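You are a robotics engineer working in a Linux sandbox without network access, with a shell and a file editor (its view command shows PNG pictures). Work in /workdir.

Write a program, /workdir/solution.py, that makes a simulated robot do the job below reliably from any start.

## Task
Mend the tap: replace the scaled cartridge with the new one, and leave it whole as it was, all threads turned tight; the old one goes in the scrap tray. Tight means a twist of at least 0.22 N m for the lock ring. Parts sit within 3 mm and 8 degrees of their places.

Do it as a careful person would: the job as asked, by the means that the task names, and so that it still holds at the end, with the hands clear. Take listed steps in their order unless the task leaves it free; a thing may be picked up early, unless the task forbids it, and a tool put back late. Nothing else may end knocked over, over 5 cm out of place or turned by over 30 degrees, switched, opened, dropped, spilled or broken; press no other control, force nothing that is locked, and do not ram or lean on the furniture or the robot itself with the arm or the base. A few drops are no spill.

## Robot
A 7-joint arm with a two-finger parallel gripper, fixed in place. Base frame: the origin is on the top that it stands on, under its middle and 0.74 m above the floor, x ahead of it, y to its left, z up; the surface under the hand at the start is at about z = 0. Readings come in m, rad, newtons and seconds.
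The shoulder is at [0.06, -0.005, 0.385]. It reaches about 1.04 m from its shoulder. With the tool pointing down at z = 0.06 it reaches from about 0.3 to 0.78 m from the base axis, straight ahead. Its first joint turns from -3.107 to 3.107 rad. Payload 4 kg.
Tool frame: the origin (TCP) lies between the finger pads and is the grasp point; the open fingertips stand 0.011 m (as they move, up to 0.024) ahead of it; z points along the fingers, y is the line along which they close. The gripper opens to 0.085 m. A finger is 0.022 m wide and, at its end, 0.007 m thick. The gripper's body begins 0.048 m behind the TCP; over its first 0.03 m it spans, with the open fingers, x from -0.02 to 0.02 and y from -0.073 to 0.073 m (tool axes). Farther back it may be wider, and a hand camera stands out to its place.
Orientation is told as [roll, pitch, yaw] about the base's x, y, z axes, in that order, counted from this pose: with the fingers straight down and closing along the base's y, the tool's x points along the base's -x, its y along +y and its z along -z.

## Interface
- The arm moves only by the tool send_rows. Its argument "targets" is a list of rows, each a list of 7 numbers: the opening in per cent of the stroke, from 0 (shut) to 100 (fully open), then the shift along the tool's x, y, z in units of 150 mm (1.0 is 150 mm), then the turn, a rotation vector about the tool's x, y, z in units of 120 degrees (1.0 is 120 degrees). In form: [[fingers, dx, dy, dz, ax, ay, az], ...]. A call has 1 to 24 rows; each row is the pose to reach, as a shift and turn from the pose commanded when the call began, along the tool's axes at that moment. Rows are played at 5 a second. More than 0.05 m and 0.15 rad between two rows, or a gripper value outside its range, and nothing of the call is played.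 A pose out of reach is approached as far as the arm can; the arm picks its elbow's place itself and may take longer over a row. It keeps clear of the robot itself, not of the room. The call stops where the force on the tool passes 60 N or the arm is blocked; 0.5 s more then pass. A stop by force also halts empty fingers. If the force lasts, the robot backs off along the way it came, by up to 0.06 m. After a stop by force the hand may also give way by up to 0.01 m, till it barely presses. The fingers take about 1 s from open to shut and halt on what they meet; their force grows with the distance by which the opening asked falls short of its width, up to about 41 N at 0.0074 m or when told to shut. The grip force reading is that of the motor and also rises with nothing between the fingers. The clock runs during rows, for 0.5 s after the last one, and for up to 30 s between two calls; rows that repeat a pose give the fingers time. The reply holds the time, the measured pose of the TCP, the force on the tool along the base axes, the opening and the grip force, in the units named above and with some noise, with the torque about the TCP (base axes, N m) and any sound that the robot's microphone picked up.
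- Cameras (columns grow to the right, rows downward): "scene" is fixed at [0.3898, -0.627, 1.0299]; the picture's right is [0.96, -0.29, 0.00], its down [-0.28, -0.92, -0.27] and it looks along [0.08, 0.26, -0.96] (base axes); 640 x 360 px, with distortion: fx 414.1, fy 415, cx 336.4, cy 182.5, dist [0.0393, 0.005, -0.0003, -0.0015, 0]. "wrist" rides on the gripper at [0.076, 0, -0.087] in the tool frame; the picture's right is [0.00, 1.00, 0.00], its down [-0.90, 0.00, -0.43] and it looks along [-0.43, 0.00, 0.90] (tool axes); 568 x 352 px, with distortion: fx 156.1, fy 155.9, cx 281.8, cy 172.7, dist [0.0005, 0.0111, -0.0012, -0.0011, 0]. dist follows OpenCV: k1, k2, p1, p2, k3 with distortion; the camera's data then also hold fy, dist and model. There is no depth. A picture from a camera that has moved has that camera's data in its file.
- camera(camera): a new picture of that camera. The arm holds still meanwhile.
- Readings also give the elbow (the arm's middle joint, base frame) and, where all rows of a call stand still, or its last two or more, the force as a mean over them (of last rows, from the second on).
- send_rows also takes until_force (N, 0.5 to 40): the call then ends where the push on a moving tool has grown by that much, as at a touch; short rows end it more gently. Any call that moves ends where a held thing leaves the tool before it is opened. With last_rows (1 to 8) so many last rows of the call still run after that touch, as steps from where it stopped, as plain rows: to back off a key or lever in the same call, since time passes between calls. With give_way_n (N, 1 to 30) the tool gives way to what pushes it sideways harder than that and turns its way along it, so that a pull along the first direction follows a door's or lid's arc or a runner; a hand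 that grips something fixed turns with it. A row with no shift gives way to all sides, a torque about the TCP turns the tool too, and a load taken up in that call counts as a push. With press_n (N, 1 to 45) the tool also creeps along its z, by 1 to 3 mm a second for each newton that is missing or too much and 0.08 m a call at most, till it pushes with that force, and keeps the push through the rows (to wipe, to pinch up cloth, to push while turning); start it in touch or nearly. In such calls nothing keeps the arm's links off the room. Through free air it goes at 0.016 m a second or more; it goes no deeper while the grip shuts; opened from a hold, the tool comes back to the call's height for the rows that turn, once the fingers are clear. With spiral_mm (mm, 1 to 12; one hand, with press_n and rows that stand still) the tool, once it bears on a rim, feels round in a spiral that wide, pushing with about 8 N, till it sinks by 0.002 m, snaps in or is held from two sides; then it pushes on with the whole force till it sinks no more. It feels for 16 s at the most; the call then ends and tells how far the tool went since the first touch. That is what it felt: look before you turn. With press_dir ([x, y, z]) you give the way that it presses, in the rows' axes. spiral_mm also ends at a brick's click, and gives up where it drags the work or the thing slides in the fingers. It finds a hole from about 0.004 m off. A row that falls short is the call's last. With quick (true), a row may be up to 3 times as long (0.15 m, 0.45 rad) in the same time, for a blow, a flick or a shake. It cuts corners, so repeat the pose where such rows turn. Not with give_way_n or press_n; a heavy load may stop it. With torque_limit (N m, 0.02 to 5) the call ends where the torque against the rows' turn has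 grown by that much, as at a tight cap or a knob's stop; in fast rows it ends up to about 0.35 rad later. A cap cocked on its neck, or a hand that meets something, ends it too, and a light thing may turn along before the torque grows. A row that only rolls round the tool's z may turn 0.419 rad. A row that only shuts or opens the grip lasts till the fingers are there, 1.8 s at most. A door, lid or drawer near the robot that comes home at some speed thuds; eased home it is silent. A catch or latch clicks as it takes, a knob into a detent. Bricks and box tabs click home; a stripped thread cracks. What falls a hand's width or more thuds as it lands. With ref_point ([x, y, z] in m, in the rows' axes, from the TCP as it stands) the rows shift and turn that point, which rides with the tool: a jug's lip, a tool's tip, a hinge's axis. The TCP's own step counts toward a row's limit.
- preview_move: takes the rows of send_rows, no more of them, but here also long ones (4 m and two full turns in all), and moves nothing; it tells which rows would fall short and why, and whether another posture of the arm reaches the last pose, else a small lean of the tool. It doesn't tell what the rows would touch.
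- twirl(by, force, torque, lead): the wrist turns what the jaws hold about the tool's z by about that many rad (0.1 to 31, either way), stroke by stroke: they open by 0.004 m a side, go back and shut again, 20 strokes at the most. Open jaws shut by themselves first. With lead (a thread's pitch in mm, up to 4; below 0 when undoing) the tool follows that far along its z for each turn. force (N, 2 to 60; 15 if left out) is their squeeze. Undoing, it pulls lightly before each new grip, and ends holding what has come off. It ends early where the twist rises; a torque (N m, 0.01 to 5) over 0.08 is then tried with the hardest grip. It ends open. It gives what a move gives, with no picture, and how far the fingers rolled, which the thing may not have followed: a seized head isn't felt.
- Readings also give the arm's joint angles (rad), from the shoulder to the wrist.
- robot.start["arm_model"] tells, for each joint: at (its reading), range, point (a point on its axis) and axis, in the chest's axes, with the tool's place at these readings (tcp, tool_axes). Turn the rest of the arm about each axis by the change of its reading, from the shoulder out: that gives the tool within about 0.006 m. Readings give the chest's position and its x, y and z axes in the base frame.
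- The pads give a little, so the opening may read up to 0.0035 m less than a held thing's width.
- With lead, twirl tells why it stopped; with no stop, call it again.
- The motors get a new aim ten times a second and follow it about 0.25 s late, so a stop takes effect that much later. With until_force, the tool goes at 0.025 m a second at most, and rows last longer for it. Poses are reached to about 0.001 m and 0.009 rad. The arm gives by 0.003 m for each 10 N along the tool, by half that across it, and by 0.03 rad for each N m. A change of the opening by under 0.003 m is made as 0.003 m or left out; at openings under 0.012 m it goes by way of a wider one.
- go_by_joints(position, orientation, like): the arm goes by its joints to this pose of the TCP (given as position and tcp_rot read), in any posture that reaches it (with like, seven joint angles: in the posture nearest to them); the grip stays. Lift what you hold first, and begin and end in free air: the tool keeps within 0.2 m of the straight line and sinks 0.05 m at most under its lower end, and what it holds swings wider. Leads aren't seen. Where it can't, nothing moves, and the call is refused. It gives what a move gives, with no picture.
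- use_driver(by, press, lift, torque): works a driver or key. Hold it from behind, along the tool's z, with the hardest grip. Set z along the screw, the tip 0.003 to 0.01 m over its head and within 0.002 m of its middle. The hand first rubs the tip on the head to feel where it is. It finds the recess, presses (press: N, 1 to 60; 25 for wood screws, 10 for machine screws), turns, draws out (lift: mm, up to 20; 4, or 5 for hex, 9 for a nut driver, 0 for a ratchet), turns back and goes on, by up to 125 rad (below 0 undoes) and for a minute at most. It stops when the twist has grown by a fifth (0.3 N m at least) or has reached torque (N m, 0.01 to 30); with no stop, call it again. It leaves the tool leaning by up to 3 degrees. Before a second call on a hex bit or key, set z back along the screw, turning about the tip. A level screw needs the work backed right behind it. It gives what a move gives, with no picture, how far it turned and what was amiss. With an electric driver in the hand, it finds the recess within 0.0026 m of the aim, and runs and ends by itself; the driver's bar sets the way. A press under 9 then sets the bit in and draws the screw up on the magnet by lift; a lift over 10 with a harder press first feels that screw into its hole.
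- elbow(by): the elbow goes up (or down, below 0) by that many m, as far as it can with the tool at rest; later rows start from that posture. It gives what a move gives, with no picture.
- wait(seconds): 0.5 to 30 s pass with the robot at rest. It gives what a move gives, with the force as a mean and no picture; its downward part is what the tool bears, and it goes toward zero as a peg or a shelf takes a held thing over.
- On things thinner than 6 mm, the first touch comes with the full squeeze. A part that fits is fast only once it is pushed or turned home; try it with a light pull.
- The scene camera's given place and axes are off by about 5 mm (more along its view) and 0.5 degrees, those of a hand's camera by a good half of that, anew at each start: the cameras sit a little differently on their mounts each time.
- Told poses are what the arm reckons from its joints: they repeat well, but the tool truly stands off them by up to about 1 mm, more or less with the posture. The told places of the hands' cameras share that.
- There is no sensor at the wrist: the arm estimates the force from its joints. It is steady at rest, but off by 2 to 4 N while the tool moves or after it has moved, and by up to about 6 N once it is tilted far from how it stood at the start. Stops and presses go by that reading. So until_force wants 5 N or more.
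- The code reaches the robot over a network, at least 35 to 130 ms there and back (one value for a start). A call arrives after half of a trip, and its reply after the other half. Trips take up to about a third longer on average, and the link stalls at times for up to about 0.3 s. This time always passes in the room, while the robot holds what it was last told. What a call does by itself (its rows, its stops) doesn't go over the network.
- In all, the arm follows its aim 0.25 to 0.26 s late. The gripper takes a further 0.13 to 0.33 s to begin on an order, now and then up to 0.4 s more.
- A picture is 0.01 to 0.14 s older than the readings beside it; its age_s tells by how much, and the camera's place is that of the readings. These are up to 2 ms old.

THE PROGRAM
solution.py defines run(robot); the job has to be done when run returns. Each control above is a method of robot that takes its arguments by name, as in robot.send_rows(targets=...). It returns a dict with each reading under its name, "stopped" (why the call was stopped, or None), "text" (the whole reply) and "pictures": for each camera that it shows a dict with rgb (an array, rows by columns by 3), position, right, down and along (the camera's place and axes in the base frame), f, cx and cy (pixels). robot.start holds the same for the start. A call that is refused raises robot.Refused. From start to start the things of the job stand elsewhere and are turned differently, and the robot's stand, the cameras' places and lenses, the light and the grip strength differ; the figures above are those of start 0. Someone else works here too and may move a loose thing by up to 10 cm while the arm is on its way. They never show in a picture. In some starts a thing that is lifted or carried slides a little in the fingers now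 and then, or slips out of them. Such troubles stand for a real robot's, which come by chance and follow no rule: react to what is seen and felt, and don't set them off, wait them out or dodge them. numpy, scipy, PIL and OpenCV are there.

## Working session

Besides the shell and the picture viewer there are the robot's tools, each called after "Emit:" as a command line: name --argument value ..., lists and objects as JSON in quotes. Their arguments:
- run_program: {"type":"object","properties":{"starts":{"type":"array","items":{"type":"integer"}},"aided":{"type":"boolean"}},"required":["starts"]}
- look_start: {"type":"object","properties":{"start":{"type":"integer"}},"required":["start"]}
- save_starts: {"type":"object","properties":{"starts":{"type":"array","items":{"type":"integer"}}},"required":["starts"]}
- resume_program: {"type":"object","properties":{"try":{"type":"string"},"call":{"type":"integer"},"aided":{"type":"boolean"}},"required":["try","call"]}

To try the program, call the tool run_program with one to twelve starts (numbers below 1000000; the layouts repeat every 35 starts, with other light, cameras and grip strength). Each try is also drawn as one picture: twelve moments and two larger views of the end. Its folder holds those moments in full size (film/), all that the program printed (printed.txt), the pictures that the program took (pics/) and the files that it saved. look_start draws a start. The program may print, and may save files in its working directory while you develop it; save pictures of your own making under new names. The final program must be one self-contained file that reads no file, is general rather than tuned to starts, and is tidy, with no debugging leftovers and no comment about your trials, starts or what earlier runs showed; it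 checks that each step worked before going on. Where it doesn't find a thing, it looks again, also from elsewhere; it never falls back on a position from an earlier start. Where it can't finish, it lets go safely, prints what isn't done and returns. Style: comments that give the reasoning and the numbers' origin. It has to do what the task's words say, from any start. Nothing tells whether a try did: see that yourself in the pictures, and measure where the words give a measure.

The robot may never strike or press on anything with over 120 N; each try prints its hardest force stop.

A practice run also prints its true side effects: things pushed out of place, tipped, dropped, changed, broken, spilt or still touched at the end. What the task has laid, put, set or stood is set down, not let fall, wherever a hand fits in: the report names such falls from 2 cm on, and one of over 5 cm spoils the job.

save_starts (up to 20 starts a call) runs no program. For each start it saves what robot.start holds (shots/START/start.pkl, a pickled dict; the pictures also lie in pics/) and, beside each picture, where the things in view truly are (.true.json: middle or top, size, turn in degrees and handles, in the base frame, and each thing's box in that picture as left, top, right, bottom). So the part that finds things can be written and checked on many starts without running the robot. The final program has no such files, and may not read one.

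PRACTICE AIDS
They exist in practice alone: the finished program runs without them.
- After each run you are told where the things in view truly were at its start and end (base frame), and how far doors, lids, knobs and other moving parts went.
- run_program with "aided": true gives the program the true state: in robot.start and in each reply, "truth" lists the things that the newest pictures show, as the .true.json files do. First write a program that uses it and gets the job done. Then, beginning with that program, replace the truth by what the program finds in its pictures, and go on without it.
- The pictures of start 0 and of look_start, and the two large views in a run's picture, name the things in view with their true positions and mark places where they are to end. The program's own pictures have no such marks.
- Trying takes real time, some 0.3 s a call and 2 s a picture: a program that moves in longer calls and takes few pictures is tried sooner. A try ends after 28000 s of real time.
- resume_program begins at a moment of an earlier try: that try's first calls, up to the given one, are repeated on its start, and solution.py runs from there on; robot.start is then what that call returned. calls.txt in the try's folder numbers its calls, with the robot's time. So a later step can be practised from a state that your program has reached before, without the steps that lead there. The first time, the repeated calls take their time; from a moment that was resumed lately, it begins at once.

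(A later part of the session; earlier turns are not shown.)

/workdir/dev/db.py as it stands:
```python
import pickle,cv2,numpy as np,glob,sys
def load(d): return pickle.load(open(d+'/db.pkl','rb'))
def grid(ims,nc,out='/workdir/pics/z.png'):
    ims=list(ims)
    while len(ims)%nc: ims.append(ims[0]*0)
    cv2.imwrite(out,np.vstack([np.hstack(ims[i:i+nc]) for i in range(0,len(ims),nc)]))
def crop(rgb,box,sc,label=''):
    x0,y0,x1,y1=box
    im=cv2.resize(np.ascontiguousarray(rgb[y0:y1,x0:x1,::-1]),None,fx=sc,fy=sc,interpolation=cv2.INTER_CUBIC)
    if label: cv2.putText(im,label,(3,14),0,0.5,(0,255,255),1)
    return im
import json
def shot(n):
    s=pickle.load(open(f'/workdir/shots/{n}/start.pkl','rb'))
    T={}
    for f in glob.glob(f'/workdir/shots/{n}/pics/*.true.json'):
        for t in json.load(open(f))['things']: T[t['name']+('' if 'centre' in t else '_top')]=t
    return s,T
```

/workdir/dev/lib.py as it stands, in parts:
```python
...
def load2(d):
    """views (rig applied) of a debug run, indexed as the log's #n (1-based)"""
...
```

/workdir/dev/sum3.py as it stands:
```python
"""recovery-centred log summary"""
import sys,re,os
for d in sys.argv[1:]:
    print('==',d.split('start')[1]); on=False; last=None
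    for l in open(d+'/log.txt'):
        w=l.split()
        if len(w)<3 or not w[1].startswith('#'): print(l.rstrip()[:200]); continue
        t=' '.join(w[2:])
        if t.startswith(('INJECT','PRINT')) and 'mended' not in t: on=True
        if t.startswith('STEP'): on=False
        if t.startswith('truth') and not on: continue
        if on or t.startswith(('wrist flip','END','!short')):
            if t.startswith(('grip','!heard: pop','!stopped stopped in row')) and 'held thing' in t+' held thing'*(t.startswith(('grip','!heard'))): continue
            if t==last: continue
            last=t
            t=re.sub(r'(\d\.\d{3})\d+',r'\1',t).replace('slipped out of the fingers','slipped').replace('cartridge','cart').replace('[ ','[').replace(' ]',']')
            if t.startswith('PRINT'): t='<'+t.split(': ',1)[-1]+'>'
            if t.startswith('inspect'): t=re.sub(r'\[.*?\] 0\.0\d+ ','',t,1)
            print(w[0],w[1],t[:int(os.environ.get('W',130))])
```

```bash
cd /workdir; sed -i "s/t=re.sub(r'\\\\\[.\*?\\\\\] 0\\\\.0\\\\d+ ','',t,1)/t=re.sub(r'\\\\[.*?\\\\] 0\\\\.0\\\\d+ ','',t,count=1)/; s/if len(w)<3 or not w\[1\].startswith('#'): print(l.rstrip()\[:200\]); continue/if len(w)<3 or not w[1].startswith('#'):\n            if not re.match('position|tcp_rot|contact|moment|opening|grasp_f|elbow|out of',l): print(l.rstrip()[:200])\n            continue/" dev/sum3.py; python3 dev/sum3.py runs/028_start{5,6,1,3,7} | cut -c1-150 | awk '!/likely/' | head -150
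```

```text
== 5
90 #16 <the lever slipped>
96 #17 truth tap lever [0.189, -0.645, 0.027] 108.0 88
96 #17 truth scaled cart [0.102, -0.504, 0.157] -53.0 0
104 #20 truth lock ring [0.103, -0.504, 0.155] -53.0 0
104 #20 inspect lever score 0.48 middle [0.084 -0.479 0.143] tilt 24
104 #20 <the hand cannot get at the lever>
126 #24 inspect lever score 0.47 middle [0.085 -0.478 0.151] tilt 25
126 #24 <the hand cannot get at the lever>
148 #28 inspect lever score 0.46 middle [0.083 -0.479 0.143] tilt 26
148 #28 <the hand cannot get at the lever>
171 #32 inspect lever score 0.4 middle [0.083 -0.477 0.164] tilt 10
207 #39 inspect lever score 0.35 middle [0.033 -0.587 0.027] tilt 98
233 #43 inspect lever score 0.35 middle [0.040 -0.460 0.094] tilt 83
255 #47 inspect lever score 0.39 middle [0.187 -0.464 0.065] tilt 80
290 #54 inspect lever score 0.45 middle [0.297 -0.569 0.024] tilt 91
317 #58 inspect lever score 0.67 middle [0.189 -0.644 0.026] tilt 89
317 #58 pick_up lever width 0.047 lean -0.24 roll 0.0 winding -1.46 room 0.002
338 #58 !stopped stopped in row 1: the arm was blocked (hand on something outside); the commanded pose is now the measured one
343 #58 <the fingers missed the lever>
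350 #59 truth tap lever [0.191, -0.649, 0.027] 107.0 88
372 #65 inspect lever score 0.33 middle [0.153 -0.652 0.027] tilt 85
405 #72 inspect lever score 0.43 middle [0.276 -0.624 0.027] tilt 84
425 #76 inspect lever score 0.36 middle [0.040 -0.459 0.083] tilt 89
453 #80 inspect lever score 0.67 middle [0.191 -0.648 0.026] tilt 88
453 #80 pick_up lever width 0.047 lean -0.22 roll -0.0 winding -1.47 room 0.006
471 #80 <the fingers met something on their way down>
498 #87 inspect lever score 0.2 middle [0.275 -0.707 0.036] tilt 109
532 #94 inspect lever score 0.4 middle [0.275 -0.623 0.027] tilt 74
552 #98 inspect lever score 0.37 middle [0.045 -0.460 0.087] tilt 84
579 #102 inspect lever score 0.68 middle [0.191 -0.648 0.026] tilt 88
579 #102 pick_up lever width 0.047 lean -0.23 roll 0.0 winding -1.47 room 0.006
599 #102 !stopped stopped in row 1: the arm was blocked (hand on something outside); the commanded pose is now the measured one
605 #102 !short [0.183, -0.620, 0.059]
605 #102 <the fingers missed the lever>
612 #103 truth dome shroud [0.103, -0.503, 0.158] -53.0 0
612 #103 truth tap lever [0.192, -0.653, 0.027] 106.0 88
633 #109 inspect lever score 0.45 middle [0.253 -0.647 0.028] tilt 69
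652 #113 inspect lever score 0.32 middle [0.154 -0.654 0.028] tilt 85
665 #114 truth lock ring [0.103, -0.503, 0.155] -53.0 0
688 #120 inspect lever score 0.41 middle [0.291 -0.542 0.032] tilt 77
708 #124 inspect lever score 0.35 middle [0.043 -0.463 0.080] tilt 89
735 #128 inspect lever score 0.69 middle [0.192 -0.652 0.026] tilt 88
735 #128 pick_up lever width 0.047 lean -0.23 roll -0.0 winding -1.49 room 0.011
756 #128 !stopped stopped in row 1: the arm was blocked (hand on something outside); the commanded pose is now the measured one
762 #128 away [0. 0. 1.] True [0.26 1.2 0.02]
762 #128 park lever [-0.075 -0.328 0.029] lean 1.2 winding 1.18 room 0.049
764 #128 wrist flip True [-1.852, 0.504, 0.131, 2.442, 0.67, -0.569, -0.272]
778 #128 stand lever True -1.0
790 #129 truth tap lever [-0.03, -0.332, 0.024] -145.0 0
804 #131 !short [-0.027, -0.318, 0.259]
804 #131 go failed [-0.028 -0.322 0.125] [-0.027 -0.318 0.259] clock: 804.0
joint angles: [-1.063, 1.457, 2.241, 2.122, 2.063, -2.049, -3.058]
804 #131 <the arm was stopped on its way>
804 #131 <take the lever off; take the shroud off; take the lock ring off; put the scaled cart in the tray; put the new cart in; screw the 
806 #131 !short [-0.028, -0.317, 0.282]
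806 #131 END cpu 265
== 6
102 #16 INJECT lever 0.338 [-0.146, -0.355, 0.160] 0.0
105 #16 <the lever slipped>
112 #17 truth tap lever [-0.241, -0.332, 0.027] -84.0 88
114 #18 truth scaled cart [0.073, -0.503, 0.157] -48.0 0
139 #23 inspect lever score 0.34 middle [-0.011 -0.369 0.029] tilt 83
165 #27 inspect lever score 0.34 middle [-0.044 -0.398 0.036] tilt 103
186 #31 inspect lever score 0.0 middle [-0.352 -0.339 0.053] tilt 0
240 #41 inspect lever score 0.42 middle [0.011 -0.583 0.026] tilt 86
257 #43 truth lock ring [0.074, -0.502, 0.155] -48.0 0
262 #45 inspect lever score 0.32 middle [0.043 -0.428 0.102] tilt 90
295 #49 inspect lever score 0.33 middle [-0.017 -0.376 0.036] tilt 87
330 #56 inspect lever score 0.55 middle [0.317 -0.730 0.035] tilt 67
330 #56 pick_up lever width 0.047 lean 0.4 roll 0.0 winding 0.52 room 0.008
357 #56 <the fingers missed the lever>
384 #63 inspect lever score 0.53 middle [0.360 -0.725 0.029] tilt 91
384 #63 pick_up lever width 0.047 lean 0.54 roll -0.0 winding 0.54 room 0.003
410 #63 <the fingers missed the lever>
438 #70 inspect lever score 0.51 middle [0.365 -0.726 0.036] tilt 84
438 #70 pick_up lever width 0.047 lean 0.94 roll 0.0 winding 0.38 room 0.012
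448 #70 wrist flip True [-1.573, 1.112, -0.38, 1.564, 0.831, -0.356, -0.133]
463 #70 <the fingers missed the lever>
465 #70 wrist flip False [-1.714, 1.019, -0.771, 1.445, 0.986, 0.063, -0.211]
489 #77 inspect lever score 0.54 middle [0.356 -0.729 0.034] tilt 90
489 #77 pick_up lever width 0.047 lean 0.52 roll -0.0 winding 0.55 room 0.007
514 #77 <the fingers missed the lever>
542 #84 inspect lever score 0.53 middle [0.366 -0.726 0.038] tilt 84
542 #84 pick_up lever width 0.047 lean 0.94 roll 0.0 winding 0.39 room 0.012
553 #84 wrist flip True [-1.346, 1.063, 0.012, 1.571, 0.991, -0.581, -0.541]
564 #84 <the fingers missed the lever>
591 #91 inspect lever score 0.53 middle [0.356 -0.728 0.035] tilt 90
591 #91 pick_up lever width 0.047 lean 0.52 roll 0.0 winding 0.55 room 0.006
612 #91 <the fingers missed the lever>
630 #94 !short [0.304, -0.596, 0.259]
630 #94 go failed [0.296 -0.592 0.133] [0.304 -0.596 0.259] clock: 629.9
joint angles: [-0.752, 1.319, 1.754, 0.929, 1.669, -1.84, -3.056]
630 #94 <the arm was stopped on its way>
630 #94 <take the lever off; take the shroud off; take the lock ring off; put the scaled cart in the tray; put the new cart in; screw the 
632 #94 !short [0.306, -0.595, 0.267]
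632 #94 END cpu 176
== 1
129 #19 INJECT shroud 0.325 [-0.162, -0.387, 0.247] 0.0
134 #19 <the shroud slipped>
140 #20 truth dome shroud [-0.134, -0.422, 0.022] -115.0 0
161 #26 inspect shroud score 0.65 middle [-0.134 -0.422 0.022] tilt 1
507 #52 INJECT lock ring 0.166 [-0.155, -0.239, 0.232] 0.0
511 #52 <the lock ring slipped>
518 #53 truth lock ring [-0.153, -0.24, 0.017] -110.0 0
549 #59 inspect lock ring score 0.81 middle [-0.152 -0.240 0.016] tilt 4
568 #61 wrist flip True [-2.304, 0.871, -0.003, 2.279, -0.236, -0.016, -0.609]
574 #62 wrist flip False [-2.281, 0.771, 0.028, 2.286, -0.239, 0.086, -0.611]
868 #79 END cpu 64
== 3
118 #19 INJECT shroud 0.033 [0.008, -0.518, 0.208] 0.012
123 #19 <the shroud slipped>
128 #20 truth dome shroud [0.009, -0.518, 0.16] -55.0 0
136 #23 inspect shroud score 0.59 middle [0.007 -0.518 0.160] tilt 9
136 #23 pick_up shroud width 0.056 lean 0.02 roll -0.0 winding -1.05 room 0.011
162 #23 away [0.209 0.209 0.955] True [0.3 -0.13 0.02]
162 #23 park shroud [-0.293 -0.312 0.033] lean -0.13 winding -0.71 room 0.057
170 #23 stand shroud True 4.8
180 #24 truth dome shroud [-0.29, -0.314, 0.022] -77.0 0
199 #30 inspect shroud score 0.69 middle [-0.290 -0.313 0.021] tilt 0
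464 #46 INJECT lock ring 0.064 [-0.239, -0.401, 0.131] 0.0
468 #46 <the lock ring slipped>
474 #47 truth lock ring [-0.237, -0.402, 0.017] -14.0 0
496 #53 inspect lock ring score 0.84 middle [-0.236 -0.402 0.015] tilt 3
844 #73 END cpu 59
== 7
316 #23 <the scaled cart slipped>
322 #24 truth scaled cart [0.547, -0.03, 0.157] 38.0 0
330 #27 inspect scaled cart score 0.67 middle [0.545 -0.029 0.156] tilt 0
455 #40 INJECT lock ring 0.064 [0.366, -0.307, 0.131] 0.0
459 #40 <the lock ring slipped>
466 #41 truth lock ring [0.367, -0.309, 0.017] -20.0 0
488 #47 inspect lock ring score 0.85 middle [0.366 -0.308 0.015] tilt 1
513 #50 <the lock ring slipped>
519 #51 truth lock ring [0.37, -0.307, 0.017] -21.0 0
542 #57 inspect lock ring score 0.84 middle [0.369 -0.307 0.015] tilt 1
911 #85 END cpu 77
```

```bash
cd /workdir; cat dev/lib.py | head -60; grep -n "grip lever\|blocked" runs/028_start5/log.txt | cut -c1-150; grep -n "" runs/028_start5/calls.txt | sed -n '150,200p' | cut -c1-160 | tail -32
```

```text
import glob,sys
sys.path.insert(0,'/workdir/dev')
from db import *
for f in sorted(glob.glob('/workdir/dev/src/[0-3]*.py')): exec(compile(open(f).read(),f,'exec'))
np.set_printoptions(precision=3,suppress=True,linewidth=170)
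RUNS=['/workdir/runs/021_start0']+sorted(glob.glob('/workdir/runs/022_start*'),key=lambda s:int(s.split('start')[1]))
def truth(P): return {t['name']+('' if 'centre' in t else '_top'):t for t in P['truth']}
SH={'tap lever':LEVER,'dome shroud':SHROUD,'lock ring':RING,'cartridge':CARTRIDGE}
HT={'tap lever':.029,'dome shroud':.0263,'lock ring':.015,'cartridge':.068,'scaled cartridge':.068}
def tpose(P,name):
    t=truth(P).get(name)
    if t is None: return None
    y=np.radians(t['yaw']); off={'tap lever':(0.032,0),'cartridge':(0,0.0015),'scaled cartridge':(0,0.0015)}.get(name,(0,0))
    return np.array(t['centre'])+spin(y)@[*off,-HT[name]/2],y,t['tilt']
def mk(P,rig): return rig.apply(View(P),P['opening'])
def say(*a): print(*a)
def draw(v,shape,foot,R,sc=4,half=50,label=''):
    c=v.project(foot+R[:,2]*0.02).round().astype(int); x0,y0=np.clip(c-half,0,np.array(v.rgb.shape[1::-1])-2*half)
    im=crop(v.rgb.astype(np.uint8),(x0,y0,x0+2*half,y0+2*half),sc,label)
    for pts,o,con in shape.edges(v,foot,R):
        P=foot+pts[:,0]@R.T
        for p in v.project(P[~v.behind_hand(P)]):
            q=((p-[x0,y0]+0.5)*sc-0.5); cv2.circle(im,tuple((q*16).astype(int)),14,(0,255,0),-1,cv2.LINE_AA,4)
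    return im
def rigs():
    C={}
    for d,(r,tap,board) in pickle.load(open('/workdir/dev/cal.pkl','rb')).items():
        C[d]=Rig.__new__(Rig); C[d].__dict__.update(r,tap=tap,board=board)
    return C
def load2(d):
    """views (rig applied) of a debug run, indexed as the log's #n (1-based)"""
    D=pickle.load(open(d+'/db2.pkl','rb')); rig=Rig.__new__(Rig); rig.__dict__.update(D['rig']); V=[None]
    for P in D['pics']:
        P['rgb']=cv2.imdecode(P['rgb'],1); v=View(P)
        if P['cam']=='wrist': rig.apply(v,P['opening'])
        v.P=P; V.append(v)
    return V,D
16:85 #16 grip lever 0.0464 37.3
40:338 #58   !stopped stopped in row 1: the arm was blocked (hand on something outside); the commanded pose is now the measured one
41:341 #58 grip lever 0.0528 32.5
59:599 #102   !stopped stopped in row 1: the arm was blocked (hand on something outside); the commanded pose is now the measured one
60:602 #102 grip lever 0.0508 36.1
74:756 #128   !stopped stopped in row 1: the arm was blocked (hand on something outside); the commanded pose is now the measured one
75:759 #128 grip lever 0.0449 37.1
169:169 271.9 s camera
170:170 273.5 s send_rows
171:171 274.3 s send_rows
172:172 274.4 s camera
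173:173 280.6 s send_rows
174:174 281.9 s send_rows
175:175 282.0 s camera
176:176 283.8 s send_rows
177:177 284.6 s send_rows
178:178 284.7 s camera
179:179 287.1 s send_rows
180:180 287.9 s send_rows
181:181 288.0 s camera
182:182 289.6 s send_rows
183:183 290.4 s send_rows
184:184 290.4 s camera
185:185 305.3 s send_rows
186:186 306.1 s send_rows
187:187 306.1 s camera
188:188 309.3 s send_rows
189:189 310.1 s send_rows
190:190 310.2 s camera
191:191 311.0 s send_rows
192:192 312.7 s send_rows
193:193 313.5 s send_rows
194:194 313.5 s camera
195:195 315.9 s send_rows
196:196 316.9 s send_rows
197:197 316.9 s camera
198:198 327.5 s send_rows
199:199 329.1 s send_rows
200:200 330.0 s send_rows
```

```bash
cd /workdir; sed -n 1,40p dev/db.py | grep -n "def \|grid" ; cat > /tmp/a.py <<'E'
import sys; sys.path.insert(0,'/workdir/dev')
from lib import *
V,D=load2('/workdir/runs/028_start5')
ims=[cv2.resize(V[i].rgb.astype(np.uint8),None,fx=1.4,fy=1.4,interpolation=cv2.INTER_CUBIC) for i in (55,58)]
V,D=load2('/workdir/runs/028_start0')
ims+=[cv2.resize(V[i].rgb.astype(np.uint8),None,fx=1.4,fy=1.4,interpolation=cv2.INTER_CUBIC) for i in (60,61)]
grid(ims,2)
E
python3 /tmp/a.py; grep -n "def rough_cart" -A22 dev/src_v1/*.py | cut -c1-170 | head -40; cat dev/src/21_coarse.py | cut -c1-160
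```

```text
2:def load(d): return pickle.load(open(d+'/db.pkl','rb'))
3:def grid(ims,nc,out='/workdir/pics/z.png'):
7:def crop(rgb,box,sc,label=''):
13:def shot(n):


def warmth(rgb):
    """ln(red / blue): about 0.6 on the board's wood, 0.25 on the bench, 0.1 on the plinth."""
    return np.log((rgb[..., 0] + 6) / (rgb[..., 2] + 6))


def redness(rgb):
    """ln(red / green): above 0.5 in the tray, about 0.22 on the board, 0 on the bench."""
    return np.log((rgb[..., 0] + 6) / (rgb[..., 1] + 6))


def best_box(field, seen, places, half, yaws, band, allowed=True):
    """The rectangle whose inner band stands highest above its outer band in a plan's `field`.

    Only the difference counts, so a colour cast drops out. Gives (difference, middle, yaw)."""
    pitch = places[1, 0, 0] - places[0, 0, 0]
    reach = int((np.hypot(*half) + band) / pitch) + 1
    x, y = np.mgrid[-reach:reach + 1, -reach:reach + 1] * pitch
    seen = seen.astype(np.float32)
    known = (field * seen).astype(np.float32)

    def mean(mask):
        kernel = (mask / mask.sum()).astype(np.float32)
        share = cv2.filter2D(seen, -1, kernel, borderType=cv2.BORDER_CONSTANT)
        return cv2.filter2D(known, -1, kernel, borderType=cv2.BORDER_CONSTANT) / np.maximum(share, 0.01), share

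    best = (-np.inf, None, None)
    for yaw in yaws:
        c, s = heading(yaw)
        out = np.maximum(abs(c * x + s * y) - half[0], abs(c * y - s * x) - half[1])
        (inner, share_in), (outer, share_out) = mean((out < 0) & (out > -band)), mean((out > 0) & (out < band))
        score = np.where((share_in > 0.6) & (share_out > 0.4) & allowed, inner - outer, -np.inf)
        i = np.unravel_index(np.argmax(score), score.shape)
        if score[i] > best[0]:
            best = (float(score[i]), places[i], yaw)
    return best


def on_board(places, board, margin=0.0):
    return np.all(abs((places - board[:2]) @ spin(board[2])[:2, :2]) < BOARD_HALF + margin, -1)


def rough_board(view):
    """(x, y, yaw) of the wooden board within the arm's reach, or None.

    The board stands some 0.3 above the bench in this field, other things by 0.15 at most."""
    centre, yaws = np.zeros(2), np.radians(np.arange(0, 180, 5))
    for half, pitch, within in ((1.3, 0.012, 0.85), (0.55, 0.005, 0.05)):
        rgb, seen, places = view.plan(centre, half, BOARD_Z, pitch)
        field = np.clip(redness(rgb) + 0.5 * warmth(rgb), 0, 0.7)
        near = np.linalg.norm(places - centre, axis=-1) < within
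        score, centre, yaw = best_box(field, seen, places, BOARD_HALF, yaws, 0.03, near)
        if score < 0.17:
            return None
        yaws = yaw + np.radians(np.arange(-5, 5.1, 1))
    return np.r_[centre, yaw]


def rough_plinth(view, board):
    """(x, y, yaw up to half a turn) of the grey plinth, some 0.45 colder and darker than the wood."""
    rgb, seen, places = view.plan(board[:2], 0.6, 0.03, 0.005)
    field = -np.minimum(warmth(rgb), 0.75) - 0.25 * np.log(np.clip(rgb.mean(-1), 50, 150))
    score, middle, yaw = best_box(field, seen & (redness(rgb) < 0.5), places, PLINTH_HALF,
                                  np.radians(np.arange(0, 180, 4)), 0.035, on_board(places, board, -0.05))
    return np.r_[middle, yaw] if score > 0.28 else None


def rough_tray(view, board):
    """(x, y, yaw) of the red tray, some 0.3 redder than the wood."""
    rgb, seen, places = view.plan(board[:2], 0.6, 0.022, 0.005)
    score, middle, yaw = best_box(np.clip(redness(rgb), 0.25, 0.6), seen, places, TRAY_HALF,
                                  np.radians(np.arange(0, 180, 10)), 0.03, on_board(places, board, 0.05))
    return np.r_[middle, yaw] if score > 0.17 else None
```

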